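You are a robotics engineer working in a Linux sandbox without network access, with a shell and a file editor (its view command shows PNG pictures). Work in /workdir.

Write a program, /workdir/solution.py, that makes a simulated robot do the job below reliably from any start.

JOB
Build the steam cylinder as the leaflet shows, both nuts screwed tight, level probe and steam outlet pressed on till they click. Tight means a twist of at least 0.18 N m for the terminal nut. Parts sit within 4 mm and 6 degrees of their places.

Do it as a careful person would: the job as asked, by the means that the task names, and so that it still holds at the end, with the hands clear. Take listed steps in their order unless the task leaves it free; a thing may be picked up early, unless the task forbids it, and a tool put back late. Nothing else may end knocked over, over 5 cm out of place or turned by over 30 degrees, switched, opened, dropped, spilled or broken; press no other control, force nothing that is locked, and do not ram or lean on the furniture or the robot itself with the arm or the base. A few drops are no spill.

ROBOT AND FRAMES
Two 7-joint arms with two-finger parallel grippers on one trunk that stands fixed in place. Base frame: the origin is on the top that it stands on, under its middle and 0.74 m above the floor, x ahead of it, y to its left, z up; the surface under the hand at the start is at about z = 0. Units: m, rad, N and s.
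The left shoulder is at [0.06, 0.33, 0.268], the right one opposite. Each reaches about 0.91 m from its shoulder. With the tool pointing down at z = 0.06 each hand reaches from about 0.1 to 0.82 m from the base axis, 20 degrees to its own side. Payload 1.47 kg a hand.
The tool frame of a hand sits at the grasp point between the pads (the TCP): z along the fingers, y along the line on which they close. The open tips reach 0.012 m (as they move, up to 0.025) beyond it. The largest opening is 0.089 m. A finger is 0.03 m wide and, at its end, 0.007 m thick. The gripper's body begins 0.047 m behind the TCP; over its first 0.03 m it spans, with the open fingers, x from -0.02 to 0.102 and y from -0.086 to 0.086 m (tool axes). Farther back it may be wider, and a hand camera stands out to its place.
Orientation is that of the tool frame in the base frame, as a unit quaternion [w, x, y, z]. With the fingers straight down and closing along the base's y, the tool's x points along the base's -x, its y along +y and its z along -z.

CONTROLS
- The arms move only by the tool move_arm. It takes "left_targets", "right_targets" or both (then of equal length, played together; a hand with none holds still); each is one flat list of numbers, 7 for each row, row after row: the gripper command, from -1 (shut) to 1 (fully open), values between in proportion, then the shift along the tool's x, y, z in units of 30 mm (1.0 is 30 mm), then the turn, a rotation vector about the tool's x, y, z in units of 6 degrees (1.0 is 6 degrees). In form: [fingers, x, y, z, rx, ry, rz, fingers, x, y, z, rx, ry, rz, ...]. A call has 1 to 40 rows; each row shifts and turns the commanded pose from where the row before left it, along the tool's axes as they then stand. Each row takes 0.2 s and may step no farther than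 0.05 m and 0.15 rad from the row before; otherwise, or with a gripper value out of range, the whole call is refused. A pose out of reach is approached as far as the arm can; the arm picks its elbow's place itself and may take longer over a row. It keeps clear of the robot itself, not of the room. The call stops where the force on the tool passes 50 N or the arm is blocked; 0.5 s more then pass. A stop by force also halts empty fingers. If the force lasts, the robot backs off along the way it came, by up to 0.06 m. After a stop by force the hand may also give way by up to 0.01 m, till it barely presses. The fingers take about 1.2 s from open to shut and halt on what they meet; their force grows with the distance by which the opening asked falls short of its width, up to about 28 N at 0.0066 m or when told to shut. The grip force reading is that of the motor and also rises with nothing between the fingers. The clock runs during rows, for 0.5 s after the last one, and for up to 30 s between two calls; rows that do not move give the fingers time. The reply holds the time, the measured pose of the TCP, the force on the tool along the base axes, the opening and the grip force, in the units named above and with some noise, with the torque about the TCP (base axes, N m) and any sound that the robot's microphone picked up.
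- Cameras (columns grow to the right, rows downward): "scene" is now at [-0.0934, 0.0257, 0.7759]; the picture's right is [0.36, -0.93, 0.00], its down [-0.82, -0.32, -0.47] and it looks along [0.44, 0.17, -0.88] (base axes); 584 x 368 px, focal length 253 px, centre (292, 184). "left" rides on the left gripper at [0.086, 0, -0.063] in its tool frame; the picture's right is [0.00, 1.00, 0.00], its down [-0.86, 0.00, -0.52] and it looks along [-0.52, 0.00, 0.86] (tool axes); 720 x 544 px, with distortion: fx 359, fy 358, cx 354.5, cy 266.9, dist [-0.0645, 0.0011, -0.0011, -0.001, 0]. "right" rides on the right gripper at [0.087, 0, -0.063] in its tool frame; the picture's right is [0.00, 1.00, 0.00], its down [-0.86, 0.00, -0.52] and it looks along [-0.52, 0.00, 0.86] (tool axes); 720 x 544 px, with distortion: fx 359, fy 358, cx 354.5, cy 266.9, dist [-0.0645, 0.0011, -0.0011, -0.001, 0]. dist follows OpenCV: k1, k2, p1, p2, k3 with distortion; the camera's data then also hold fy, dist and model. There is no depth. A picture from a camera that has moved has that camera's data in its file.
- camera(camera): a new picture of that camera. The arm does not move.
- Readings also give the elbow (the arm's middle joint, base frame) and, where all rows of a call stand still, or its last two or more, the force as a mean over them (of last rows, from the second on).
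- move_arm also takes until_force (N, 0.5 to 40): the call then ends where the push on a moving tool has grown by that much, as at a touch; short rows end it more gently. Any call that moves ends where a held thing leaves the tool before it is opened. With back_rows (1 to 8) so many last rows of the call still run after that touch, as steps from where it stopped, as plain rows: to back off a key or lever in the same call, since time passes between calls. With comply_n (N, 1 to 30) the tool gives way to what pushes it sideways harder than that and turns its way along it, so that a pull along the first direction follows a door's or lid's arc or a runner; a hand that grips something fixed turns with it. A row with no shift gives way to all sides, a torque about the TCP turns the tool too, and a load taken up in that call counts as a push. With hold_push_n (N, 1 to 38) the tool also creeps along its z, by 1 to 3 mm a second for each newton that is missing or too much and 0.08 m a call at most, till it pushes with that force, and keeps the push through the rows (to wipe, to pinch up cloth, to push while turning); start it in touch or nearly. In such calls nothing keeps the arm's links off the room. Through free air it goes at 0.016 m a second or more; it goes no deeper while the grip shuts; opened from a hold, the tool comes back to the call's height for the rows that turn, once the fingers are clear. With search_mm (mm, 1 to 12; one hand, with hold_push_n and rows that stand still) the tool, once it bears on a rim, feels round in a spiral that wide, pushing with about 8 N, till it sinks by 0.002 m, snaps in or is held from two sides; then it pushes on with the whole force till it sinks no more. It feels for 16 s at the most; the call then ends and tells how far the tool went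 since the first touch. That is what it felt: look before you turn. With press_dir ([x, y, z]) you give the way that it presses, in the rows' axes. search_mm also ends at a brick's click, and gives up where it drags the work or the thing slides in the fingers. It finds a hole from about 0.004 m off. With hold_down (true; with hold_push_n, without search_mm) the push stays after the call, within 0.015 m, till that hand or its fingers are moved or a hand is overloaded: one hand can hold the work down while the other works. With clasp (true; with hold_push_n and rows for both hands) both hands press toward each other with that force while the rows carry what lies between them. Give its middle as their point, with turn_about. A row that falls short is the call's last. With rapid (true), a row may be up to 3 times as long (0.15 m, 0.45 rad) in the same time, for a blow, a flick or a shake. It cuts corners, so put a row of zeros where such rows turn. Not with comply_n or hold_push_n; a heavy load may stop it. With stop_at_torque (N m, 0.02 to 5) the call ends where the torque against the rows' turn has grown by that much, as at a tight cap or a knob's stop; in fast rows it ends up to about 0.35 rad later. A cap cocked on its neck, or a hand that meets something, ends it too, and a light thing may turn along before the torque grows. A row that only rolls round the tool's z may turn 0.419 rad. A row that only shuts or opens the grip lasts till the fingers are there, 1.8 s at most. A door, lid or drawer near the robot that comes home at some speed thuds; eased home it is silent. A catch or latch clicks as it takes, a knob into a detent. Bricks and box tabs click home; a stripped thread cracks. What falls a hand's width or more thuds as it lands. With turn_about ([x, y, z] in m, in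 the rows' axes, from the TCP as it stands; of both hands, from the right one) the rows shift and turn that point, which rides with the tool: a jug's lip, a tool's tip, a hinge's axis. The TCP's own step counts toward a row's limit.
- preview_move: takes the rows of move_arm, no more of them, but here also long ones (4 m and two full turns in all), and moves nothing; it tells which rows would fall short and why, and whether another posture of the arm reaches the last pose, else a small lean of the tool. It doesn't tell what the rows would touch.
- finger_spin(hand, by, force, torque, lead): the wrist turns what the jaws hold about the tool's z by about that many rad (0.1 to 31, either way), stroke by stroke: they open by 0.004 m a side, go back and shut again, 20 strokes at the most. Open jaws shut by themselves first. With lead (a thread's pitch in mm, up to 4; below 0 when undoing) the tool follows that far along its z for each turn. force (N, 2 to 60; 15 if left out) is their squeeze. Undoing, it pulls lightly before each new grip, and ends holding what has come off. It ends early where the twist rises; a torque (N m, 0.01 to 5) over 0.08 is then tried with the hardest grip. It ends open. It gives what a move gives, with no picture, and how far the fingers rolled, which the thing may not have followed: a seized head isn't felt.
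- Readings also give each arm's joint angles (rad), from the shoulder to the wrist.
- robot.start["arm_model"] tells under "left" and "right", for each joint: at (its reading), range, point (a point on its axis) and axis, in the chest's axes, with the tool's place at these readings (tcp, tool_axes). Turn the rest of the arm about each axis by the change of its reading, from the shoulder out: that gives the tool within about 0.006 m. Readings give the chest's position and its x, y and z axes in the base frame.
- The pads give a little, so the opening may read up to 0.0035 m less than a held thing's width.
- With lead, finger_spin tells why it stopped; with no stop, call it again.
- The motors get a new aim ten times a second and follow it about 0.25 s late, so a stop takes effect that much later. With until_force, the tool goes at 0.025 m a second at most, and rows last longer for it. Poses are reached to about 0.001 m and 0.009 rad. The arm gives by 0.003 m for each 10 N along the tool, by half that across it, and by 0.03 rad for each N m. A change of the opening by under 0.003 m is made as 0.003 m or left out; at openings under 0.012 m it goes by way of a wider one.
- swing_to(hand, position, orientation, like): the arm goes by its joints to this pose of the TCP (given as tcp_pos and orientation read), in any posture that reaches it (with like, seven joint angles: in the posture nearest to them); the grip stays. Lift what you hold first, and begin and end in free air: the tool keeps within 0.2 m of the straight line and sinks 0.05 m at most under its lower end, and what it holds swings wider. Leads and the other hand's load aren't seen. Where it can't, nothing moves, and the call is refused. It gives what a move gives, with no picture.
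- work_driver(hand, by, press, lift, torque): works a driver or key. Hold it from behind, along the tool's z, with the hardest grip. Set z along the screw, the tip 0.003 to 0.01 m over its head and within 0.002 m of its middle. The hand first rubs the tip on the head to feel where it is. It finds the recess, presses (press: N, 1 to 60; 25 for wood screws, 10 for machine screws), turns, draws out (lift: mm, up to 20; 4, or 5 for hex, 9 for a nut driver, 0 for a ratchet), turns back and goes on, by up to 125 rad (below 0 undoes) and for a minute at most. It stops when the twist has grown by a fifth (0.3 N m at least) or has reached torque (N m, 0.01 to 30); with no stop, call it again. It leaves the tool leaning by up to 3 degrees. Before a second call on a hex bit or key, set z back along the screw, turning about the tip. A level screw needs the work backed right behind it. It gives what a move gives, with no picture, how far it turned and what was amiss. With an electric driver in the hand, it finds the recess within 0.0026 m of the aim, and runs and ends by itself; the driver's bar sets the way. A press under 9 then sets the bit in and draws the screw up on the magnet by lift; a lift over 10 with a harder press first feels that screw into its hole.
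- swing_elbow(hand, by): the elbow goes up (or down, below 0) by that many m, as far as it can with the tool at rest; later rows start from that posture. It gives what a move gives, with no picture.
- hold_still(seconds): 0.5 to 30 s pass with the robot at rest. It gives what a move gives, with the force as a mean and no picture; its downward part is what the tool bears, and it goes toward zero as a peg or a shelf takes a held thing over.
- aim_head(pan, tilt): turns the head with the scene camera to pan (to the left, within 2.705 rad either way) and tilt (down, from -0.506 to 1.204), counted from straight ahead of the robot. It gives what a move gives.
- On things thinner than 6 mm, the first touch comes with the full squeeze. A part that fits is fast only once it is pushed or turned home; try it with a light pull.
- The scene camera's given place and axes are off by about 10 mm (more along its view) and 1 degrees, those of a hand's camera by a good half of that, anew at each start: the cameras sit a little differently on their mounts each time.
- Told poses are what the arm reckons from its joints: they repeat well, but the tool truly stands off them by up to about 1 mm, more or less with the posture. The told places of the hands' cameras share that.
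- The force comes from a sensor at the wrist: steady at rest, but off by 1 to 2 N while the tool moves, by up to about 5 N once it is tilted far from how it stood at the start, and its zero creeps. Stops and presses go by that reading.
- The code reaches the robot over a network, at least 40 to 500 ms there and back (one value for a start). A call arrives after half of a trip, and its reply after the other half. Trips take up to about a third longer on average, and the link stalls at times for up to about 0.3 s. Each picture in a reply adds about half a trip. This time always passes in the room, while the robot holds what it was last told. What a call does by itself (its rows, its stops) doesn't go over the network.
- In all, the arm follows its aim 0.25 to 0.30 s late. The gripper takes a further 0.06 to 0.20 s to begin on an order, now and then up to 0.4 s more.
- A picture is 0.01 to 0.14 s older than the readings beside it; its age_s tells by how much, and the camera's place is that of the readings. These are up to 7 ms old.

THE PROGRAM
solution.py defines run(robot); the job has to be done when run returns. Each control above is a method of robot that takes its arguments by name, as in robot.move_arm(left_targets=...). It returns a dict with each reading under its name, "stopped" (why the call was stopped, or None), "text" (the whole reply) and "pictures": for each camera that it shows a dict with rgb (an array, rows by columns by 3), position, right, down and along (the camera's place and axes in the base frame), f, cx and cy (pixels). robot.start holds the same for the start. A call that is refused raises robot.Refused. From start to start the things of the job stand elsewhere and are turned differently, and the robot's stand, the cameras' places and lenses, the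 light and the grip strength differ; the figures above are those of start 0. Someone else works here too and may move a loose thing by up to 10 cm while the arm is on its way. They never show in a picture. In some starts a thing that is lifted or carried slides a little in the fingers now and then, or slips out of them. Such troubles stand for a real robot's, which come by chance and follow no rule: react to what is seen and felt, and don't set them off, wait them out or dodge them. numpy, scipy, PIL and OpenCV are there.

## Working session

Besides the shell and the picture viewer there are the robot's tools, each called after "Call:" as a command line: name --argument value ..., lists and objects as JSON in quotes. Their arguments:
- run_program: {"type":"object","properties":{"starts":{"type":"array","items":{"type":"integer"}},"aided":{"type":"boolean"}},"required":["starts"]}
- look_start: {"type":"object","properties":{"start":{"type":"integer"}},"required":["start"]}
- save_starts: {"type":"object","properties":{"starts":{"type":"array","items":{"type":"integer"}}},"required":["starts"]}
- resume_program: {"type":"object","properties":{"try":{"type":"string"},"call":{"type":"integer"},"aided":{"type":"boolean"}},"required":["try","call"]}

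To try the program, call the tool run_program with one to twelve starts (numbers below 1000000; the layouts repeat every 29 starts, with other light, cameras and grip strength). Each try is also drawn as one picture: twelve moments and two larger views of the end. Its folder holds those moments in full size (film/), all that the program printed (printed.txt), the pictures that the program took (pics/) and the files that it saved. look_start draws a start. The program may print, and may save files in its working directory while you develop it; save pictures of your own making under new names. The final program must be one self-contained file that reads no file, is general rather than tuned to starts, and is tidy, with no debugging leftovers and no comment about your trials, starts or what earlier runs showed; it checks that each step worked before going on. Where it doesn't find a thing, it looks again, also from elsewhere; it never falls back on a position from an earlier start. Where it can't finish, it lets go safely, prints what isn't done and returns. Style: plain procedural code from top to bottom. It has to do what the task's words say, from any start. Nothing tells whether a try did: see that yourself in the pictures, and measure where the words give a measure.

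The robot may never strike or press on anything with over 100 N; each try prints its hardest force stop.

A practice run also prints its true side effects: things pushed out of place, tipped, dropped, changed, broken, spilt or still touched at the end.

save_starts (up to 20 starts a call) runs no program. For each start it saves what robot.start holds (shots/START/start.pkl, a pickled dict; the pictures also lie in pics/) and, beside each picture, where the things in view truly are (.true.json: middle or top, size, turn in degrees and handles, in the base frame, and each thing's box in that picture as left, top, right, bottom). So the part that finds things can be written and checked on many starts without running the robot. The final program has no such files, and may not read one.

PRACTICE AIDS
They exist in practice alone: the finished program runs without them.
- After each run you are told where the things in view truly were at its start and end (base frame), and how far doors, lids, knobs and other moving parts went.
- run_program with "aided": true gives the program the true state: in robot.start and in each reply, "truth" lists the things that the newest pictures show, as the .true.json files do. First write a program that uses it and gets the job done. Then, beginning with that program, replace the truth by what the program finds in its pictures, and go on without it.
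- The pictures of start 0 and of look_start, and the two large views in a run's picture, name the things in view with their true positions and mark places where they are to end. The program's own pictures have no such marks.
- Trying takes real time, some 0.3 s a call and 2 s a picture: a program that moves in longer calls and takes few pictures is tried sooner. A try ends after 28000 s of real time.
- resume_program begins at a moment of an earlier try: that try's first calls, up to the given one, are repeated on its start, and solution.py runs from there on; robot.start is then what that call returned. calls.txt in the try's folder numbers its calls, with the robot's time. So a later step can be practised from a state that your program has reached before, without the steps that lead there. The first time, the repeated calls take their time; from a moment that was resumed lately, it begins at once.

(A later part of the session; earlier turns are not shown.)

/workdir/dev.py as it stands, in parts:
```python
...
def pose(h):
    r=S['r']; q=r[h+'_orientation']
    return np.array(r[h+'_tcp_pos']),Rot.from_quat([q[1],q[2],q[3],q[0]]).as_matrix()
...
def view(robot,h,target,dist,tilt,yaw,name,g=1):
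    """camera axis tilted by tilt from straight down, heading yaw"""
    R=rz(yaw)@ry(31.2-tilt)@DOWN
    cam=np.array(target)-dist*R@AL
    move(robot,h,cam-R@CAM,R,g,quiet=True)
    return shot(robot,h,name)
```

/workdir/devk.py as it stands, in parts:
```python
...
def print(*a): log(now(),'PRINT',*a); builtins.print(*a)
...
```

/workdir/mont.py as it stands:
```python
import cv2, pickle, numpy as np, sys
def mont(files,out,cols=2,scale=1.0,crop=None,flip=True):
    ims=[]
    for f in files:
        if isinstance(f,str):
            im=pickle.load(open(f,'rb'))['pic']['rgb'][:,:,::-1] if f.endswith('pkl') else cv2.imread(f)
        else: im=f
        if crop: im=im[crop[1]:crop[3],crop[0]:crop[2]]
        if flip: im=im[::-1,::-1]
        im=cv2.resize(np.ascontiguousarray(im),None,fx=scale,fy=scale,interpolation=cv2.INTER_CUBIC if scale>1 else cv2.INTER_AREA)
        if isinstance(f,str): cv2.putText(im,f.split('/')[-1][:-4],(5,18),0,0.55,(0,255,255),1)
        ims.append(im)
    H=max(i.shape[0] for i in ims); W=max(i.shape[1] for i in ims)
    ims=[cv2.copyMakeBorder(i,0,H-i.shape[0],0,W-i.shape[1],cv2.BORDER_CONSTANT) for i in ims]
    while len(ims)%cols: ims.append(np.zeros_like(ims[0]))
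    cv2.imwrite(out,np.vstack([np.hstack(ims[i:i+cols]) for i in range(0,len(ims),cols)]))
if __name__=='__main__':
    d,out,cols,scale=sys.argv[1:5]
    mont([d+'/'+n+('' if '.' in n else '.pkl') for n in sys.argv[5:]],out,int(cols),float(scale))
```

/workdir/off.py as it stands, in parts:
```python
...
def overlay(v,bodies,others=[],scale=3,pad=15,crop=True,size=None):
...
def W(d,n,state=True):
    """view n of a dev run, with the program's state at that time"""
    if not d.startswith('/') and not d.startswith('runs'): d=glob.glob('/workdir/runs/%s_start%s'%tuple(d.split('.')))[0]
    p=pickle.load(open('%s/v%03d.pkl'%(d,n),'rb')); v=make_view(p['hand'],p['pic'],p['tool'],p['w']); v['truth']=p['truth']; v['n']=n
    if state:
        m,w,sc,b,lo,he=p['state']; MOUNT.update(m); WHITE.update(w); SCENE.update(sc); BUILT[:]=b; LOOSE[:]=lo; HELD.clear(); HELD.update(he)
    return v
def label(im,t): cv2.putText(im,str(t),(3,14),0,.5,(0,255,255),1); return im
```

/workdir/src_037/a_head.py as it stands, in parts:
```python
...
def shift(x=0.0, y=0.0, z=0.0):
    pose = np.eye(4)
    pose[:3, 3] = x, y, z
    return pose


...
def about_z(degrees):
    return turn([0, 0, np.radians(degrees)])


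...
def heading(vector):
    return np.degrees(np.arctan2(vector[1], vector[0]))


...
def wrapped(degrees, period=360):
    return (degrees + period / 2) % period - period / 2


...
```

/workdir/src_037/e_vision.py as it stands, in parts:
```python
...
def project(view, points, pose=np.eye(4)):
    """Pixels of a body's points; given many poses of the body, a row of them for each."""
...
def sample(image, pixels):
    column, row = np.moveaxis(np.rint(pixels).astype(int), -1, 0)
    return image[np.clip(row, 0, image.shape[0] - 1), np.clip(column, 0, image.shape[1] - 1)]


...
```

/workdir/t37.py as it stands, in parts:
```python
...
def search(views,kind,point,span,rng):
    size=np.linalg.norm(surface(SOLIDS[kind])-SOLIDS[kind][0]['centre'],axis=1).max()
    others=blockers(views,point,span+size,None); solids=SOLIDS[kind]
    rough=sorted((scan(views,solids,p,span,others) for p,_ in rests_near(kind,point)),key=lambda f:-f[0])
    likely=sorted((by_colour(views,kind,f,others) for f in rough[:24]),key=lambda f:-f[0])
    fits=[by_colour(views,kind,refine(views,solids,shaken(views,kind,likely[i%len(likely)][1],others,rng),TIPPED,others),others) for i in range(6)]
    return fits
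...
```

```bash
cd /workdir; for d in runs/039_*; do echo == $d; grep -E "INJECT|RESULT (gasket|.*FAILED)|PRINT|DROP|identify.* gasket|Trace|Error" $d/log.txt | grep -v injected | cut -c1-130 | awk '{ $1="";$2=""; print }' | head -24; done
```

```text
== runs/039_start1057
  #189 identify v43,44 0.67 gasket [269.3, 369.5, 24.8] t0.1 h0 ERR [-0.7, -0.5, -0.2] true t0 y-90
  #198 INJECT gasket [0.0, 0.1, 207.0]
  #225 identify v52,53 0.68 gasket [365.8, 178.1, 148.5] t12.4 h-7 ERR [-0.2, 0.1, -0.5] true t13 y-139
  #247 identify v56,57 0.73 gasket [474.8, -154.2, 14.4] t0.1 h0 ERR [0.8, -1.2, -0.6] true t0 y82
  #255 INJECT gasket [-72.5, -1.2, 262.3]
  #281 identify v65,66 0.69 gasket [194.8, 166.1, 14.7] t0.2 h1 ERR [-0.2, 1.1, -0.3] true t180 y46
  #287 identify v67,68 0.67 gasket [194.7, 166.1, 14.6] t0.1 h0 ERR [-0.3, 1.1, -0.4] true t180 y46
  #297 DROP gasket 10.8 s after pick at [178.7, 97.2, 38.3] now [355.6, 139.6, 290.0] swing_to False
  #297 PRINT the left hand was stopped: stopped (left hand): the held thing left the tool; the commanded pose is now the
  #322 identify v76,77 0.65 gasket [198.2, 201.7, 17.4] t10.8 h7 ERR [-0.8, 0.7, 0.4] true t11 y129
  #332 identify v78,79 0.67 gasket [198.3, 201.8, 17.4] t10.8 h-0 ERR [-0.7, 0.8, 0.4] true t11 y129
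  #341 DROP gasket 1.7 s after pick at [160.5, 140.3, 30.7] now [160.7, 141.2, 53.7] move_arm False
  #341 PRINT the gasket has slipped
  #368 identify v87,88 0.70 gasket [195.7, 205.4, 17.4] t11.5 h1 ERR [-0.3, 0.4, 0.4] true t11 y133
  #378 identify v89,90 0.66 gasket [195.9, 205.3, 17.5] t11.6 h4 ERR [-0.1, 0.3, 0.5] true t11 y133
  #402 identify v93,94 0.71 gasket [474.8, -161.2, 14.4] t0.2 h0 ERR [0.8, -1.2, -0.6] true t0 y53
  #410 INJECT gasket [50.9, -47.1, 262.3]
  #435 identify v102 0.71 gasket [379.5, 111.3, 115.5] t66.0 h-71 ERR [0.5, 0.3, -0.5] true t66 y41
  #460 identify v105,106 0.72 gasket [475.9, -153.1, 14.5] t0.1 h0 ERR [0.9, -1.1, -0.5] true t0 y29
  #485 RESULT gasket ok 5
== runs/039_start1058
  #209 identify v49,50 0.68 gasket [269.7, 269.8, 24.5] t0.2 h0 ERR [-0.3, -0.2, -0.5] true t0 y-90
  #217 INJECT gasket [-18.7, -33.9, 262.6]
  #242 identify v58,59 0.13 gasket [361.6, 79.4, 150.9] t0.0 h0 ERR [26.6, 65.4, 34.9] true t71 y-22
  #246 identify v60,61 0.70 gasket [334.2, 13.6, 115.4] t70.8 h-107 ERR [-0.8, -0.4, -0.6] true t71 y-22
  #279 identify v66,67 0.73 gasket [473.7, -249.2, 13.9] t0.2 h0 ERR [-1.3, 0.8, -1.1] true t0 y15
  #288 INJECT gasket [-39.3, -50.3, 262.7]
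  #313 identify v75,76 0.69 gasket [311.4, 21.4, 123.4] t56.2 h-127 ERR [-0.6, -0.6, -0.6] true t56 y102
  #346 identify v81,82 0.66 gasket [473.3, -249.8, 14.1] t0.2 h0 ERR [-0.7, 0.2, -0.9] true t0 y152
  #355 INJECT gasket [-29.7, -54.9, 262.7]
  #384 identify v90,91 0.75 gasket [355.8, 17.2, 115.9] t79.8 h-89 ERR [-0.2, -0.8, -0.1] true t80 y-127
  #419 identify v96,97 0.69 gasket [476.4, -246.6, 14.2] t0.2 h0 ERR [-0.6, 0.4, -0.8] true t0 y-83
  #428 INJECT gasket [-8.4, -50.5, 262.6]
  #457 identify v105,106 0.68 gasket [331.2, 1.4, 115.2] t59.0 h-107 ERR [-0.8, -0.6, 0.2] true t59 y-9
  #489 identify v111,112 0.62 gasket [472.8, -248.7, 14.3] t0.2 h0 ERR [-1.2, 0.3, -0.7] true t0 y-32
  #511 RESULT gasket ok 4
== runs/039_start1061
  #189 identify v43,44 0.75 gasket [268.8, 270.3, 24.6] t0.0 h0 ERR [-1.2, 0.3, -0.4] true t0 y-90
  #197 INJECT gasket [51.9, -65.9, 262.5]
  #221 identify v52,53 0.64 gasket [396.1, 15.8, 121.9] t54.0 h-57 ERR [-0.9, -0.2, -0.1] true t54 y-55
  #256 identify v58,59 0.68 gasket [471.1, -251.2, 14.6] t0.2 h0 ERR [-1.9, -0.2, -0.4] true t0 y-45
  #265 INJECT gasket [-30.7, 51.0, 262.5]
  #294 identify v67,68 0.69 gasket [361.5, 142.5, 116.8] t80.5 h84 ERR [-0.5, 0.5, -0.2] true t80 y-11
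  #331 identify v73,74 0.67 gasket [470.3, -250.9, 14.6] t0.2 h0 ERR [-1.7, 0.1, -0.4] true t0 y138
  #340 INJECT gasket [-56.7, -16.2, 262.4]
  #365 identify v82,83 0.66 gasket [306.5, 28.3, 127.2] t52.0 h-132 ERR [-0.5, 0.3, -0.8] true t52 y-74
  #390 identify v86,87 0.68 gasket [471.5, -249.5, 14.6] t0.2 h0 ERR [-1.5, 0.5, -0.4] true t0 y-46
  #399 INJECT gasket [-57.8, 12.7, 262.4]
  #427 identify v95,96 0.69 gasket [178.2, 97.3, 15.6] t10.4 h2 ERR [-0.8, 0.3, 0.6] true t170 y134
  #445 identify v99,100 0.73 gasket [178.0, 97.4, 15.5] t10.3 h9 ERR [-1.0, 0.4, 0.5] true t170 y134
  #467 identify v103,104 0.75 gasket [472.8, -247.5, 14.4] t0.1 h0 ERR [-1.2, -0.5, -0.6] true t180 y8
  #492 RESULT gasket ok 4
== runs/039_start1064
  #185 identify v43,44 0.73 gasket [270.2, 419.3, 24.7] t0.1 h0 ERR [0.2, -0.7, -0.3] true t0 y-90
  #193 INJECT gasket [-15.8, -43.4, 262.1]
  #221 identify v52,53 0.59 gasket [354.2, 163.1, 116.4] t82.8 h-88 ERR [0.2, -0.9, 0.4] true t83 y-158
  #246 identify v56,57 0.72 gasket [475.0, -102.3, 14.5] t0.2 h0 ERR [-0.0, -1.3, -0.5] true t0 y-80
  #255 DROP gasket 7.7 s after pick at [422.8, -150.9, 38.3] now [387.1, 55.0, 288.0] swing_to False
  #255 PRINT the right hand was stopped: stopped (right hand): the held thing left the tool; the commanded pose is now t
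  #278 identify v65,66 0.76 gasket [430.2, 72.1, 30.4] t12.0 h-8 ERR [0.2, -0.9, 0.4] true t12 y-69
  #285 identify v67,68 0.76 gasket [430.1, 71.6, 29.9] t12.1 h-5 ERR [0.1, -1.4, -0.1] true t12 y-69
  #310 identify v71,72 0.68 gasket [474.5, -101.8, 14.4] t0.2 h0 ERR [0.5, -0.8, -0.6] true t0 y-86
  #318 INJECT gasket [-44.7, 23.0, 262.3]
  #345 identify v80,81 0.70 gasket [307.0, 252.9, 142.1] t45.4 h153 ERR [0.0, -0.1, 0.1] true t45 y-77
  #345 PRINT no way was found to grip the gasket
  #365 identify v88,89 0.65 gasket [306.8, 252.7, 142.2] t45.4 h153 ERR [-0.2, -0.3, 0.2] true t45 y-77
  #365 PRINT no way was found to grip the gasket
  #385 identify v96,97 0.69 gasket [307.1, 252.9, 142.0] t45.4 h153 ERR [0.1, -0.1, 0.0] true t45 y-77
  #385 PRINT no way was found to grip the gasket
  #385 RESULT gasket FAILED [([0.307, 0.253, 0.142], 45, -77.0)]
== runs/039_start1065
  #171 PRINT the electrode does not go into its place
  #304 PRINT the electrode was not found
  #393 PRINT the electrode was not found
  #475 PRINT the electrode was not found
  #475 RESULT electrode FAILED [([0.355, 0.229, 0.104], 1, -90.0), ([0.414, -0.155, 0.019], 86, -89.0)]
== runs/039_start1067
  #171 DROP bar 3.8 s after pick at [445.5, -182.2, 38.3] now [445.0, -182.0, 204.4] move_arm True
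  #171 PRINT the right hand was stopped: stopped in row 6 (right hand): the held thing left the tool; the commanded pose
  #205 DROP bar 3.8 s after pick at [445.3, -182.8, 38.3] now [445.3, -182.2, 210.9] move_arm True
  #205 PRINT the right hand was stopped: stopped in row 6 (right hand): the held thing left the tool; the commanded pose
  #262 identify v65,66 0.73 gasket [271.2, 369.8, 24.2] t0.1 h0 ERR [1.2, -0.2, -0.8] true t0 y-90
  #269 DROP gasket 3.7 s after pick at [335.4, 338.7, 48.3] now [334.8, 339.1, 234.3] move_arm False
  #269 PRINT the left hand was stopped: stopped in row 6 (left hand): the held thing left the tool; the commanded pose i
  #293 identify v74,75 0.56 gasket [294.0, 361.1, 22.9] t0.4 h0 ERR [1.0, 0.1, -0.1] true t2 y-90
  #297 identify v76,77 0.56 gasket [293.9, 361.1, 22.8] t0.4 h0 ERR [0.9, 0.1, -0.2] true t2 y-90
  #305 INJECT gasket [39.9, 15.5, 262.4]
  #328 identify v85,86 0.61 gasket [392.5, 243.5, 119.8] t60.1 h60 ERR [1.5, -0.5, -0.2] true t60 y-60
  #353 identify v89,90 0.79 gasket [475.1, -150.9, 14.5] t0.1 h0 ERR [0.1, -0.9, -0.5] true t0 y115
  #362 INJECT gasket [0.1, -0.1, 188.0]
  #390 RESULT gasket ok 3
```

```bash
cd /workdir && awk '/STEP 2/{f=1} f' runs/039_start1065/log.txt | cut -c1-250 | grep -v "lead" | head -70
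```

```text
 680.1   81 #304 STEP 2 electrode
 680.1   81 #304 PRINT the electrode was not found
 680.1   81 #304 STEP 2 electrode
 687.1   81 #308   review v65,66 [355.0, 178.5, 0.0] 0.1 p[0.0, -0.3] c[0.1, 48.6] s[0.3, 48.1] [[0.355, 0.18, 0.081]]
 687.1   81 #308   seated v65,66 0.11 None
 726.1   94 #322   identify v71,72 0.11 electrode [444.4, -158.5, 23.4] t94.1 h90 ERR [30.4, -3.5, 4.4] true t86 y-89
 801.6  118 #350   identify v81,82 0.01 electrode [428.4, -268.2, 9.4] t94.0 h176 ERR [14.4, -113.2, -9.6] true t86 y-89
 817.4  121 #356   identify v83,84 0.09 electrode [456.5, -164.9, 21.4] t94.0 h104 ERR [42.5, -9.9, 2.4] true t86 y-89
 907.3  151 #386   identify v93,94 0.17 electrode [443.5, -158.7, 23.4] t94.1 h90 ERR [29.5, -3.7, 4.4] true t86 y-89
 923.9  155 #393   identify v95,96 0.10 electrode [405.6, 198.9, 158.8] t94.0 h75 ERR [50.6, -30.1, 54.8] true t1 y-90
 923.9  155 #393 stock 9 of 10 l[440, 369] t0 g[270, 369] t0 b[224, 179] t0 o[239, -132] t101 p[208, -155] t90 w[320, 18] t0 w[320, -42] t0 n[275, -44] t0 n[318, -165] t0
 923.9  155 #393 PRINT the electrode was not found
 923.9  155 #393 STEP 2 electrode
 936.1  155 #398   review v97,98 [355.1, 178.6, 0.3] 0.2 p[0.0, -0.4] c[0.0, 48.8] s[0.3, 47.9] [[0.355, 0.18, 0.081]]
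 936.1  155 #398   seated v97,98 0.12 None
 973.3  166 #412   identify v103,104 0.09 electrode [448.2, -160.1, 21.2] t94.0 h100 ERR [34.2, -5.1, 2.2] true t86 y-89
1042.4  188 #438   identify v113,114 0.13 electrode [443.5, -158.6, 23.4] t94.1 h90 ERR [29.5, -3.6, 4.4] true t86 y-89
1129.7  217 #468   identify v123,124 0.16 electrode [443.5, -158.8, 23.5] t94.1 h90 ERR [29.5, -3.8, 4.5] true t86 y-89
1145.9  222 #475   identify v125,126 0.12 electrode [379.4, 227.5, 146.8] t94.0 h9 ERR [24.4, -1.5, 42.8] true t1 y-90
1145.9  222 #475 stock 9 of 10 l[440, 369] t0 g[270, 369] t0 b[225, 179] t0 o[239, -132] t101 p[208, -155] t90 w[320, -42] t0 w[320, 18] t0 n[274, -44] t0 n[318, -165] t0
1145.9  222 #475 PRINT the electrode was not found
1145.9  222 #475 RESULT electrode FAILED [([0.355, 0.229, 0.104], 1, -90.0), ([0.414, -0.155, 0.019], 86, -89.0)]
```

```bash
cd /workdir && grep -n "STEP 2" runs/039_start1065/log.txt | head -3; awk '/STEP 2/{f=1} f' runs/039_start1065/log.txt | head -1; sed -n '/STEP 1/,/#304/p' runs/039_start1065/log.txt | cut -c1-260 | grep -v "lead" | head -70
```

```text
53: 680.1   81 #304 STEP 2 electrode
55: 680.1   81 #304 STEP 2 electrode
70: 923.9  155 #393 STEP 2 electrode
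 680.1   81 #304 STEP 2 electrode
 184.5   20 #82 STEP 1 electrode
 197.3   20 #88   identify v21,22 0.48 electrode [429.2, -48.4, 92.7] t1.4 h90 ERR [-0.8, -1.4, 0.7] true t1 y-90
 197.3   20 #88   grasp left y-180 l0 [429.4, -50.0, 158.3] w 0.0057 open 0.0197 pad [0.0, 0.0, 0.6]
 214.1   21 #95   follow v23 0.36 d [-0.3, -0.2, 0.0] electrode [428.9, -48.6, 92.7] t1.4 h90 ERR [-1.1, -1.6, 0.7] true t1 y-90
 236.9   21 #103   grip v24 0 d [-0.8, -0.0, -0.7] [0.0, 0.0, 0.0] w 0.0056 electrode [355.1, 228.0, 171.7] t0.0 h90 ERR [-0.9, -0.0, 0.7] true t0 y-98 PRIOR  [-0.9, -0.0, 0.7] 
 236.9   21 #103   review v24 [355.3, 178.5, 0.6] 0.0 p[0.1, -0.4] [[0.355, 0.18, 0.081]]
 262.0   21 #122   sink False dz 34.4 F [-0.1, -0.3, -1.3]
 279.7   21 #127   grip v25 0 d [-0.8, -0.0, -0.7] [0.0, 0.0, 0.0] w 0.0056 electrode [355.4, 228.0, 171.0] t0.0 h90 ERR [-0.6, -0.0, 1.0] true t0 y-101 PRIOR  [-0.6, -0.0, 1.0] 
 279.7   21 #127   review v25 [355.4, 178.5, 0.6] 0.1 p[0.1, -0.4] [[0.355, 0.18, 0.081]]
 304.8   21 #146   sink False dz 34.1 F [-0.4, -0.2, -1.3]
 322.9   21 #151   grip v26 0 d [-0.8, -0.0, -0.7] [0.0, 0.0, 0.0] w 0.0056 electrode [355.5, 228.2, 170.6] t0.0 h90 ERR [-0.5, -0.8, 0.6] true t0 y-102 PRIOR  [-0.5, -0.8, 0.6] 
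 322.9   22 #151   review v26 [355.5, 178.5, 0.7] 0.0 p[0.1, -0.4] [[0.355, 0.18, 0.081]]
 348.1   22 #170   sink False dz 34.1 F [-0.3, -0.2, -1.5]
 350.3   22 #171 PRINT the electrode does not go into its place
 350.3   22 #171 STEP 1 electrode
 386.2   22 #186   review v27,28 [355.3, 178.5, 0.4] 0.1 p[0.1, -0.4] [[0.355, 0.18, 0.081]]
 386.2   22 #186   seated v27,28 0.15 None
 416.7   26 #201   identify v33,34 0.41 electrode [430.0, 16.6, 93.2] t1.6 h90 ERR [0.0, -1.4, 1.2] true t1 y-90
 444.4   38 #208   identify v35,36 0.14 electrode [444.0, -158.6, 23.2] t94.1 h89 ERR [30.0, -3.6, 4.2] true t86 y-89
 515.0   62 #234   identify v45,46 0.13 electrode [442.7, -158.5, 22.9] t94.1 h90 ERR [28.7, -3.5, 3.9] true t86 y-89
 588.2   75 #264   identify v55,56 0.16 electrode [443.2, -158.9, 23.0] t94.1 h90 ERR [29.2, -3.9, 4.0] true t86 y-89
 606.2   79 #271   identify v57,58 -0.01 electrode [493.3, 365.9, 19.8] t94.0 h55 ERR [63.3, 347.9, -72.2] true t1 y-90
 606.2   79 #271 stock 10 of 11 e[430, 16] t2 l[440, 369] t0 g[270, 369] t0 b[224, 178] t0 o[239, -132] t101 p[208, -155] t90 w[320, 18] t0 w[320, -42] t0 n[274, -44] t0 n[318, -165] t0
 620.9   79 #277   identify v59,60 0.43 electrode [430.1, 16.7, 92.8] t1.5 h90 ERR [0.1, -1.3, 0.8] true t1 y-90
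 620.9   79 #277   grasp left y-180 l0 [430.2, 15.0, 158.4] w 0.0057 open 0.0197 pad [0.0, 0.0, 0.6]
 628.6   80 #281   follow v61 0.37 d [-0.4, -0.5, 0.0] electrode [429.7, 16.2, 92.8] t1.5 h90 ERR [-0.3, -1.8, 0.8] true t1 y-90
 652.4   80 #289   grip v62 0 d [-0.6, 0.0, -0.6] [0.0, 0.0, 0.0] w 0.0056 electrode [354.4, 228.6, 170.4] t0.2 h90 ERR [-0.6, -0.4, 0.4] true t0 y-90 PRIOR  [-0.6, -0.4, 0.4] 
 652.4   80 #289   review v62 [355.4, 178.5, 0.7] 0.1 p[-0.1, -0.3] [[0.355, 0.18, 0.081]]
 666.1   80 #297   sink True dz -1.0 F [-0.4, -0.1, -0.4]
 680.1   80 #304   review v63,64 [355.3, 178.3, 0.3] 0.2 p[-0.1, -0.3] [[0.355, 0.18, 0.081]]
```

```bash
cd /workdir && cat > t78.py <<'EOF'
from off import *
ims=[]
for n in (24,26,62):
    v=W('039.1065',n); g=HELD[v['hand']]
    im=overlay(v,[(SOLIDS['electrode'],v['tool']@g['grip'])],[],size=640,pad=60)
    ims.append(label(im,n))
for n in (35,36,55):
    v=W('039.1065',n); ims.append(label(cv2.resize(v['lens']['rgb'][:,:,::-1],(640,484)),n))
mont(ims,'o.png',3,flip=False)
EOF
python3 t78.py; sed -n '88,104p' runs/039_start1065/calls.log | cut -c1-220;  sed -n '170,182p' runs/039_start1065/calls.log | cut -c1-220
```

```text
 197.3   20 #88 camera right
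 200.4   20 #89 move_ r  p [429.4, -49.0, 284.2] y-225 l-0 q [32, -3, 6, 111, 0, 72, 82] F [0.0, -0.1, 0.0] w 0.0888 
 203.7   20 #90 swing r  p [300.0, -519.6, 330.1] y-180 l0 q [-36, -34, -1, 131, -1, 83, -38] F [0.0, -0.1, 0.0] w 0.0888 
 207.3   21 #91 swing l  p [430.0, -49.0, 285.4] y-180 l0 q [45, 11, 1, 94, -1, 76, 47] F [-0.1, -0.3, 0.1] w 0.0888 
 209.7   21 #92 move_ l  p [429.1, -49.5, 233.2] y-180 l0 q [45, 12, 1, 101, -1, 68, 47] F [-0.1, -0.5, 0.2] w 0.0888 
 211.7   21 #93 move_ l  p [429.1, -49.5, 233.2] y-180 l0 q [45, 12, 1, 101, -1, 68, 47] F [-0.2, -0.5, 0.2] w 0.0196 
 214.1   21 #94 move_ l {'until_force': 8} p [429.3, -49.8, 203.1] y-180 l0 q [45, 13, 1, 104, -1, 63, 47] F [-0.1, -0.6, 0.2] w 0.0196 
 214.1   21 #95 camera left
 218.1   21 #96 move_ l {'until_force': 4} p [429.9, -49.7, 157.2] y-180 l0 q [45, 16, 1, 108, -1, 57, 47] F [-0.3, -0.5, 0.1] w 0.0196 
 219.7   21 #97 move_ l  p [429.9, -49.7, 157.6] y-180 l-0 q [45, 16, 1, 108, -2, 56, 48] F [-0.3, 0.0, 0.7] w 0.0056 
 223.6   21 #98 move_ l {'until_force': 15} p [429.1, -50.2, 232.9] y-180 l-0 q [45, 12, 2, 101, -2, 68, 47] F [-0.1, -0.5, -1.1] w 0.0056 
 226.2   21 #99 move_ l  p [429.2, -49.7, 405.6] y-180 l-0 q [44, 15, 3, 69, -2, 97, 47] F [-0.3, -0.5, -1.0] w 0.0056 
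 228.3   21 #100 swing l  p [354.3, 228.1, 404.7] y-180 l-0 q [20, -30, 0, 116, 0, 94, 20] F [-0.1, -0.7, -1.2] w 0.0056 
 229.6   21 #101 move_ l  p [354.6, 228.6, 385.1] y-180 l-0 q [20, -31, 0, 120, 0, 91, 19] F [-0.3, -0.3, -1.1] w 0.0056 
 236.9   21 #102 move_ l {'until_force': 8} p [355.8, 228.0, 236.6] y-180 l-0 q [19, -32, 0, 145, 0, 67, 19] F [-0.4, -0.5, -1.2] w 0.0056 
 236.9   21 #103 camera left
 240.0   21 #104 move_ l {'until_force': 4} p [356.4, 228.4, 204.6] y-180 l-0 q [19, -30, 0, 149, 0, 61, 19] F [-0.2, -0.4, -1.0] w 0.0056 
 348.1   22 #170 move_ l  p [356.1, 228.1, 203.7] y-180 l-0 q [15, -30, 3, 149, 2, 61, 18] F [-0.3, -0.2, -1.5] w 0.0056 
 350.3   22 #171 move_ l {'until_force': 15} p [356.2, 228.7, 235.9] y-180 l-0 q [15, -32, 3, 145, 2, 67, 17] F [-0.3, -0.3, -1.3] w 0.0056 
 351.3   22 #172 move_ l  p [356.0, 228.7, 235.4] y-180 l-0 q [15, -32, 3, 145, 2, 67, 17] F [-0.4, -0.2, -1.3] w 0.0056 
 358.3   22 #173 move_ l {'until_force': 15} p [355.4, 228.6, 385.9] y-180 l-0 q [15, -31, 3, 119, 1, 91, 17] F [-0.4, -0.3, -1.8] w 0.0056 
 359.9   22 #174 move_ l  p [355.0, 228.5, 404.5] y-180 l-0 q [14, -30, 3, 116, 1, 94, 17] F [-0.3, -0.2, -1.7] w 0.0056 
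 362.6   22 #175 swing l  p [429.7, -49.3, 405.5] y-180 l0 q [46, 15, 1, 68, -1, 98, 46] F [-0.3, -0.3, -1.5] w 0.0056 
 365.8   22 #176 move_ l  p [428.7, -50.1, 232.9] y-180 l0 q [45, 12, 2, 101, -1, 68, 47] F [-0.4, -0.4, -1.4] w 0.0056 
 367.7   22 #177 move_ l {'until_force': 8} p [429.2, -50.0, 218.0] y-180 l0 q [45, 13, 2, 103, -1, 66, 47] F [-0.1, -0.3, -1.4] w 0.0056 
 371.2   22 #178 move_ l {'until_force': 4} p [429.0, -50.7, 186.8] y-180 l0 q [45, 14, 2, 106, -1, 61, 47] F [-0.5, -0.2, 0.4] w 0.0056 stopped in row 13 (left hand): TOUCH
 372.5   22 #179 move_ l  p [429.0, -50.7, 186.8] y-180 l0 q [45, 14, 2, 106, -1, 61, 47] F [-0.3, -0.4, 0.3] w 0.0128 
 374.5   22 #180 move_ l {'until_force': 15} p [428.8, -50.5, 216.6] y-180 l0 q [44, 13, 2, 103, -1, 66, 47] F [-0.3, -0.4, -0.3] w 0.0128 
 376.3   22 #181 move_ l  p [428.6, -50.3, 284.9] y-180 l0 q [44, 11, 2, 94, -1, 76, 47] F [-0.3, -0.5, 0.2] w 0.0128 
 379.0   22 #182 swing l  p [355.8, 228.6, 309.8] y-180 l-0 q [18, -33, 1, 133, 0, 79, 19] F [-0.3, -0.4, -0.1] w 0.0128 
```

View /workdir/o.png

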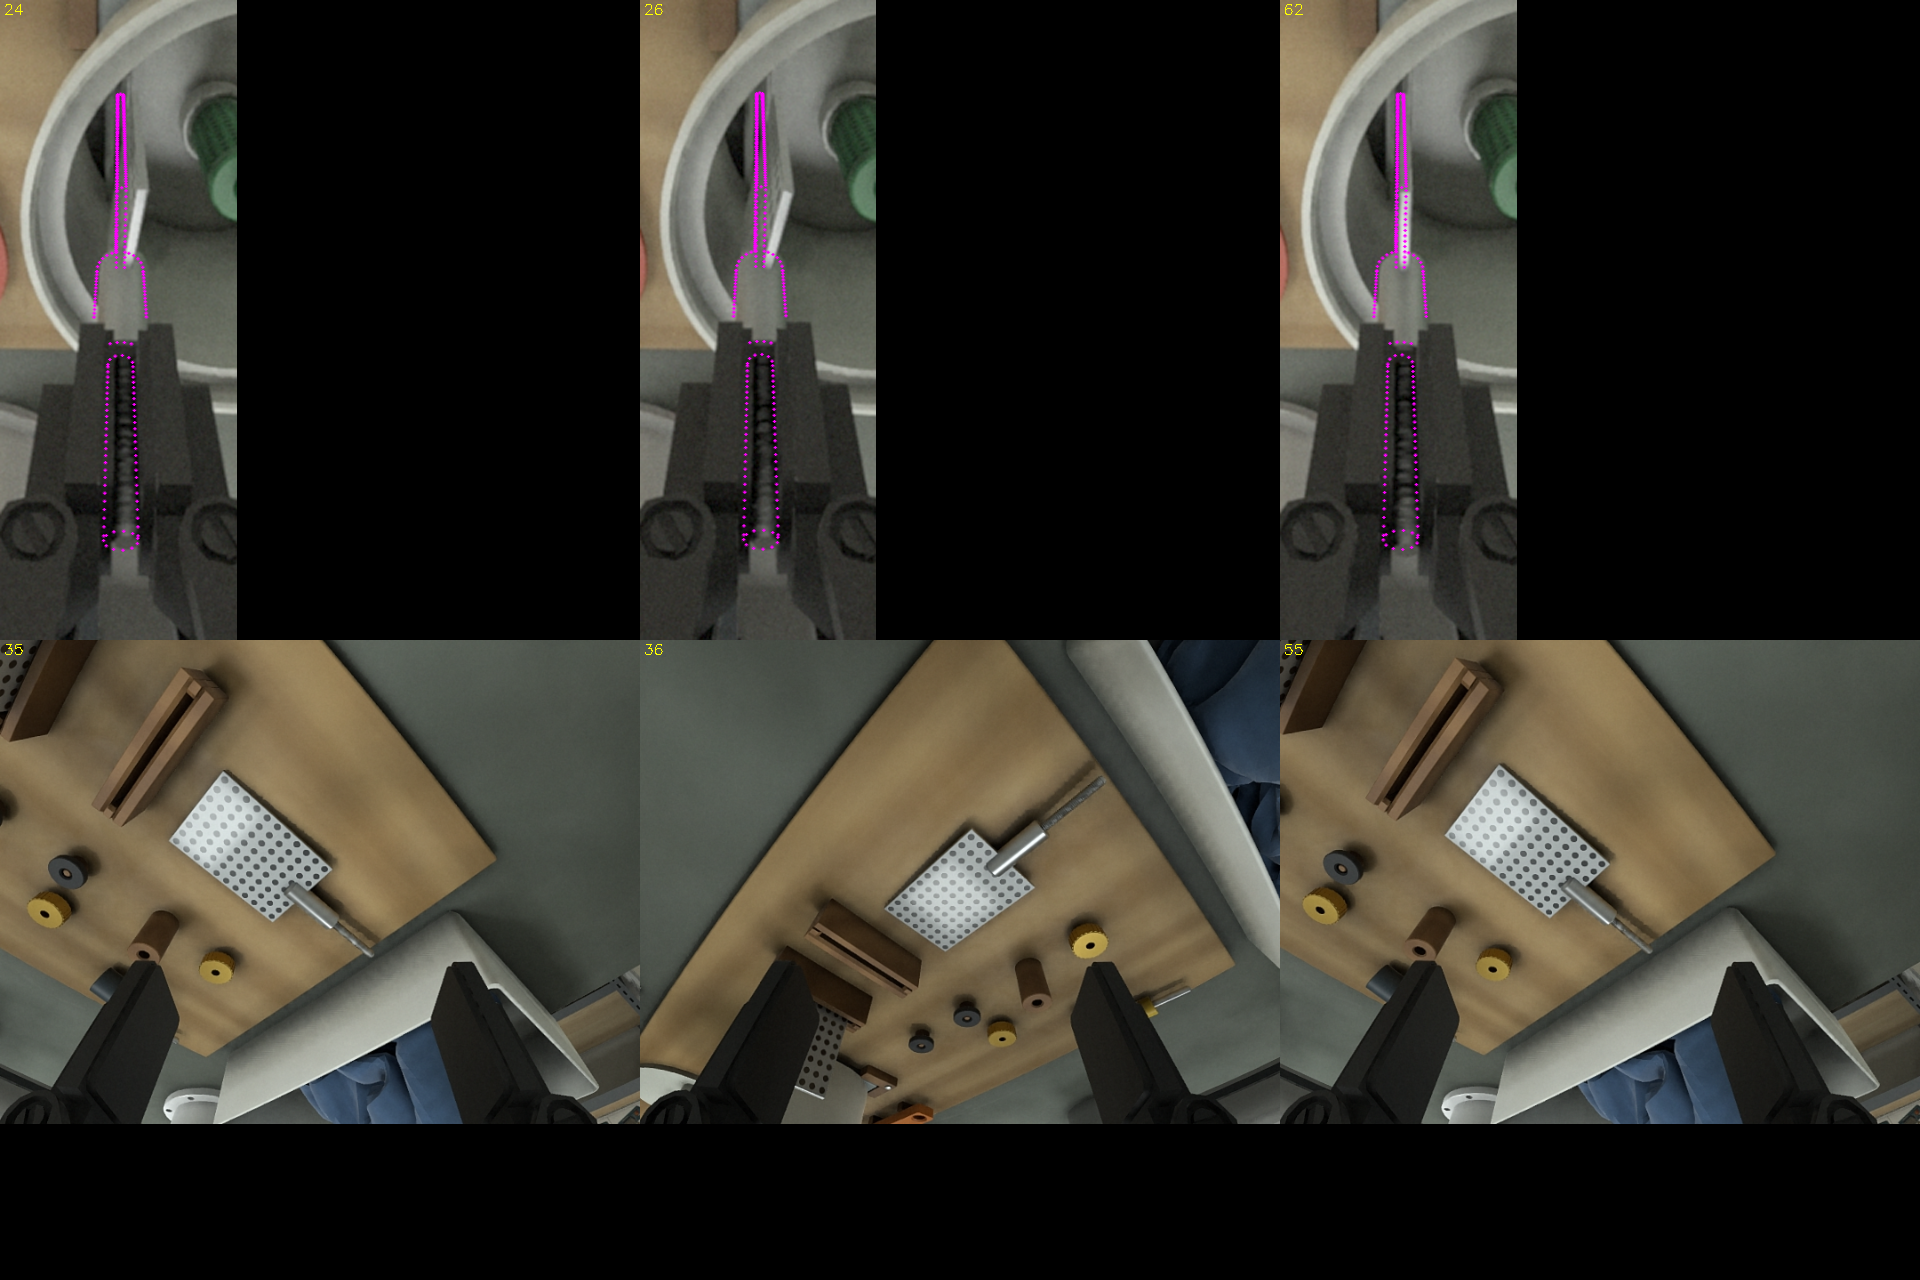

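```bash
cd /workdir && grep -h "grip v.*electrode" runs/0[23]*/log.txt | grep -o "true t[0-9]* y[-0-9]*" | sort | uniq -c; grep -H "grip v.*electrode" runs/0[23]*/log.txt | grep -v "t0 y-90\|t0 y90" | grep -v "true t0 y-\(89\|91\)" | grep true | sed 's/runs.//; s/.log.txt//' | awk '{print $1,$6,$(NF-8),$(NF-7),$(NF-6),$(NF-5),$(NF-4)}' | head -40; grep -H "identify.*electrode.* true t[89][0-9]" runs/0[23]*/log.txt | cut -c1-170 | head -20
```

```text
      1 true t0 y-101
      1 true t0 y-102
      1 true t0 y-72
      1 true t0 y-73
      1 true t0 y-86
      2 true t0 y-87
      2 true t0 y-89
    150 true t0 y-90
     28 true t0 y-91
      1 true t0 y-92
      4 true t0 y-93
      2 true t0 y-94
      1 true t0 y-95
      1 true t0 y-98
      1 true t1 y-87
      2 true t1 y-88
      6 true t1 y-90
      1 true t1 y-93
021_start2: v27 0.1, 1.7] true t1 y-90
021_start6: v29 -1.0, -1.1] true t1 y-87
021_start9: v22 -0.3, 2.4] true t0 y-94
022_start68: v24 -0.9, 2.4] true t0 y-93
022_start68: v30 -1.2, 24.9] true t0 y-94
022_start68: v31 0.3, 22.7] true t1 y-90
022_start69: v30 -0.8, -1.3] true t1 y-88
023_start112: v24 -0.7, 1.7] true t0 y-93
027_start136: v56 1.8, -1.3] true t1 y-90
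027_start136: v57 0.7, -2.5] true t0 y-73
027_start136: v58 -0.1, -3.3] true t0 y-72
027_start137: v62 0.5, -0.2] true t1 y-88
028_start166: v24 0.4, 3.1] true t0 y-95
028_start166: v30 0.8, 2.0] true t0 y-93
031_start210: v60 0.1, 0.9] true t0 y-93
031_start213: v26 0.3, -0.1] true t1 y-90
032_start33: v30 -0.0, 1.0] true t0 y-87
032_start40: v32 0.1, -0.3] true t1 y-90
036_start14: v28 -0.4, 0.7] true t0 y-92
036_start23: v35 -0.4, 2.0] true t1 y-93
036_start23: v41 -0.3, 0.4] true t1 y-90
037_start1040: v30 0.2, 2.8] true t0 y-86
039_start1065: v24 -0.0, 0.7] true t0 y-98
039_start1065: v25 -0.0, 1.0] true t0 y-101
039_start1065: v26 -0.8, 0.6] true t0 y-102
039_start1067: v24 -0.8, 3.5] true t0 y-87
runs/027_start134/log.txt: 437.3   45 #193   identify v55,56 0.12 electrode [103.5, -113.4, 7.3] t93.9 h180 ERR [-258.5, -96.4, -19.7] true t99 y26
runs/027_start134/log.txt: 455.0   46 #201   identify v57,58 0.14 electrode [103.3, -112.9, 7.6] t93.9 h180 ERR [-258.7, -95.9, -19.4] true t99 y26
runs/027_start134/log.txt: 700.2   68 #309   identify v84,85 0.15 electrode [103.0, -114.8, 9.3] t92.2 h180 ERR [-259.0, -97.8, -17.7] true t99 y26
runs/027_start134/log.txt: 718.2   69 #317   identify v86,87 0.15 electrode [103.3, -114.8, 8.9] t91.9 h180 ERR [-258.7, -97.8, -18.1] true t99 y26
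runs/027_start134/log.txt: 867.8   89 #380   identify v102,103 0.14 electrode [336.5, -17.7, 20.2] t94.0 h90 ERR [-25.5, -0.7, -6.8] true t99 y26
runs/027_start134/log.txt: 947.8   98 #415   identify v112,113 0.07 electrode [320.4, 65.4, 21.2] t94.0 h-3 ERR [-41.6, 82.4, -5.8] true t99 y26
runs/027_start134/log.txt: 963.2   99 #422   identify v114,115 0.32 electrode [511.3, 324.8, 17.7] t87.9 h90 ERR [149.3, 341.8, -9.3] true t99 y26
runs/027_start134/log.txt:1116.9  107 #489   identify v132,133 0.10 electrode [436.8, -54.7, 92.0] t2.1 h90 ERR [74.8, -37.7, 66.0] true t99 y26
runs/027_start134/log.txt:1133.6  108 #496   identify v134,135 0.10 electrode [437.7, 25.8, 91.8] t2.8 h90 ERR [75.7, 42.8, 65.8] true t99 y26
runs/027_start134/log.txt:1157.5  111 #505   identify v136,137 0.14 electrode [103.3, -115.1, 8.8] t92.3 h180 ERR [-258.7, -98.1, -17.2] true t99 y26
runs/027_start134/log.txt:1176.0  112 #513   identify v138,139 0.11 electrode [103.6, -113.6, 7.3] t93.9 h180 ERR [-258.4, -96.6, -18.7] true t99 y26
runs/027_start134/log.txt:1254.4  126 #547   identify v148,149 0.11 electrode [437.4, -56.6, 92.0] t0.3 h90 ERR [75.4, -39.6, 66.0] true t99 y26
runs/027_start134/log.txt:1271.2  127 #554   identify v150,151 0.11 electrode [439.0, 26.2, 91.9] t0.4 h91 ERR [77.0, 43.2, 65.9] true t99 y26
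runs/027_start134/log.txt:1289.0  131 #561   identify v152,153 0.22 electrode [260.1, -286.3, 37.9] t114.6 h2 ERR [-101.9, -269.3, 11.9] true t99 y26
runs/027_start134/log.txt:1298.6  132 #565   identify v154,155 0.27 electrode [277.9, -284.4, 22.3] t103.1 h1 ERR [-84.1, -267.4, -3.7] true t99 y26
runs/027_start134/log.txt:1341.7  134 #584   identify v162,163 0.12 electrode [437.4, -56.8, 91.9] t0.9 h90 ERR [75.4, -39.8, 65.9] true t99 y26
runs/027_start134/log.txt:1357.4  135 #591   identify v164,165 0.26 electrode [427.4, -3.3, 127.4] t15.5 h91 ERR [65.4, 13.7, 101.4] true t99 y26
runs/027_start134/log.txt:1419.7  146 #617   identify v170,171 0.34 electrode [437.7, -13.0, 53.4] t95.3 h180 ERR [75.7, 4.0, 27.4] true t99 y26
runs/027_start134/log.txt:1465.6  148 #636   identify v178,179 0.12 electrode [437.8, -56.4, 92.0] t0.6 h90 ERR [75.8, -39.4, 66.0] true t99 y26
runs/027_start134/log.txt:1482.2  149 #643   identify v180,181 0.20 electrode [425.4, -2.8, 125.1] t15.4 h92 ERR [63.4, 14.2, 99.1] true t99 y26
```

```bash
cd /workdir && cat > t79.py <<'EOF'
from off import *
import re
cases=[]
for f in sorted(glob.glob('runs/0[23]*/log.txt')):
    for l in open(f):
        m=re.search(r'grip v(\d+) .* electrode .*ERR (\[.*?\]) true t(\d+) y(\S+)',l)
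        if m and os.path.exists(f[:-8]+'/v%03d.pkl'%int(m[1])): cases.append((f[:-8],int(m[1]),eval(m[2]),int(m[4])))
def ridge(view,grasp):
    along=np.sign(grasp['grip'][0,1])*np.linspace(0.01,0.026,12)
    lines=np.array([[side,y,0.0864] for side in (0,-0.0022,0.0022) for y in along])
    opts=list(product(np.arange(-25,25.1,.5),np.arange(-0.0015,0.0016,0.0003)))
    poses=np.array([view['tool']@shift(y=o)@grasp['grip']@about_z(a) for a,o in opts])
    light=np.log(sample(view['image'],project(view,lines,poses)).sum(-1)+1).reshape(-1,3,12)
    sc=(light[:,0]-light[:,1:].max(1)).mean(1); k=np.argmax(sc)
    return opts[k][0],opts[k][1]*1000,sc[k]
E=[]
for d,n,err,y in cases:
    try: v=W(d,n)
    except Exception as e: continue
    if v['hand'] not in HELD: continue
    g=HELD[v['hand']]
    a,o,s=ridge(v,g); pose=v['tool']@g['grip']@about_z(a)
    e=wrapped(heading(pose[:3,0])-y,180); E.append((e,s,o))
    if abs(e)>2 or abs(wrapped(y-90,180))>2 or s<.2: print(d[5:],n,'true',y,'dz',err[2],'twist',a,'off %.1f score %.2f err %.1f'%(o,s,e))
E=np.array(E); print(len(E),E.mean(0),E.std(0),E.min(0),E.max(0))
EOF
python3 t79.py
```

```text
021_start2 33 true -90 dz 1.6 twist 0.5 off -0.9 score 0.15 err 0.6
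021_start6 29 true -87 dz -1.1 twist 5.0 off -0.0 score 0.42 err 2.7
021_start9 22 true -94 dz 2.4 twist -2.5 off 0.6 score 0.96 err 1.6
022_start68 24 true -93 dz 2.4 twist -0.5 off 0.9 score 0.68 err 2.4
022_start68 30 true -94 dz 24.9 twist -5.5 off -1.5 score 0.40 err -1.5
022_start68 31 true -90 dz 22.7 twist -3.5 off -1.5 score 0.63 err -3.1
022_start68 32 true -89 dz 18.5 twist -2.0 off -0.6 score 0.62 err -3.2
022_start74 30 true -90 dz -1.6 twist -9.0 off -1.5 score 0.31 err -9.2
023_start112 24 true -93 dz 1.7 twist -0.5 off 1.2 score 0.62 err 2.6
023_start112 30 true -90 dz -0.0 twist -1.5 off 0.9 score 0.16 err -1.5
023_start88 32 true -90 dz 0.4 twist 1.5 off 1.5 score 0.18 err 1.8
023_start90 30 true -90 dz 0.4 twist -6.5 off -1.5 score 0.32 err -6.3
023_start91 30 true -90 dz -0.0 twist 2.0 off -0.6 score 0.67 err 2.0
026_start142 30 true -90 dz -0.1 twist -6.0 off -1.5 score 0.45 err -5.7
026_start144 34 true -90 dz -0.8 twist -3.0 off 0.3 score 0.26 err -2.8
027_start129 52 true -90 dz -1.2 twist 2.0 off 0.6 score 0.73 err 2.6
027_start136 57 true -73 dz -2.5 twist 19.5 off 1.2 score 0.99 err 0.3
027_start136 58 true -72 dz -3.3 twist 17.5 off -0.6 score 0.93 err 0.2
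028_start146 34 true -91 dz 0.7 twist 1.5 off 0.6 score 0.65 err 2.0
028_start158 30 true -90 dz -0.0 twist -0.5 off 0.9 score 0.19 err -0.3
028_start160 24 true -90 dz 1.0 twist -5.5 off -1.5 score 0.54 err -5.6
028_start166 24 true -95 dz 3.1 twist -4.5 off -0.0 score 0.89 err 0.0
028_start166 30 true -93 dz 2.0 twist -3.5 off 0.9 score 0.18 err -0.4
029_start190 24 true -90 dz 0.2 twist -3.5 off -0.3 score 0.37 err -3.5
029_start190 30 true -91 dz 0.7 twist -4.5 off -0.9 score 0.37 err -3.6
031_start204 32 true -90 dz 0.5 twist -2.0 off 0.3 score 0.65 err -2.0
031_start210 60 true -93 dz 0.9 twist -5.5 off -0.6 score 0.35 err -2.8
031_start213 32 true -91 dz 0.5 twist -3.5 off -0.0 score 0.95 err -2.5
031_start215 32 true -91 dz 0.9 twist -4.0 off -1.5 score 0.15 err -3.2
032_start33 30 true -87 dz 1.0 twist 5.0 off 0.9 score 0.81 err 1.5
032_start44 26 true -90 dz 0.7 twist 2.5 off 1.2 score 0.26 err 2.5
032_start9 41 true -90 dz -0.1 twist 2.0 off 1.5 score 0.52 err 2.2
036_start23 35 true -93 dz 2.0 twist -1.0 off 0.3 score 0.73 err 2.1
037_start1026 28 true -90 dz 0.2 twist -5.0 off -1.5 score 0.39 err -5.1
037_start1034 32 true -91 dz 15.0 twist -3.0 off -1.5 score 0.45 err -2.2
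037_start1040 30 true -86 dz 2.8 twist 3.5 off 0.6 score 0.54 err -0.6
037_start1043 32 true -90 dz -0.2 twist -3.5 off -1.5 score 0.31 err -3.5
039_start1065 24 true -98 dz 0.7 twist -6.0 off 1.2 score 0.85 err 2.2
039_start1065 25 true -101 dz 1.0 twist -11.0 off 0.3 score 0.77 err 0.2
039_start1065 26 true -102 dz 0.6 twist -11.5 off 0.3 score 0.77 err 0.7
039_start1067 24 true -87 dz 3.5 twist 2.5 off -0.3 score 0.80 err -0.5
206 [-0.23  0.73 -0.08] [1.56 0.3  0.85] [-9.23  0.15 -1.5 ] [2.65 1.41 1.5 ]
```

```bash
cd /workdir && cat > t80.py <<'EOF'
from off import *
ims=[]
for d,n in (('022.74',30),('023.90',30),('026.142',30),('028.160',24),('029.190',24),('037.1026',28),('021.2',33),('028.166',30),('022.68',30),('023.112',30),('036.23',35),('027.136',57)):
    v=W(d,n); g=HELD[v['hand']]; p=project(v,np.array([0,0,.0864]),v['tool']@g['grip'])[0] if 0 else project(v,np.array([[0,0,.0864]]),v['tool']@g['grip'])[0]
    x,y=p.astype(int); im=v['lens']['rgb'][y-110:y+20,x-35:x+35,::-1]
    ims.append(label(cv2.resize(im,None,fx=4,fy=4,interpolation=cv2.INTER_CUBIC),d))
mont(ims,'o.png',6,flip=False)
EOF
python3 t80.py
```

```text
(no output)
```

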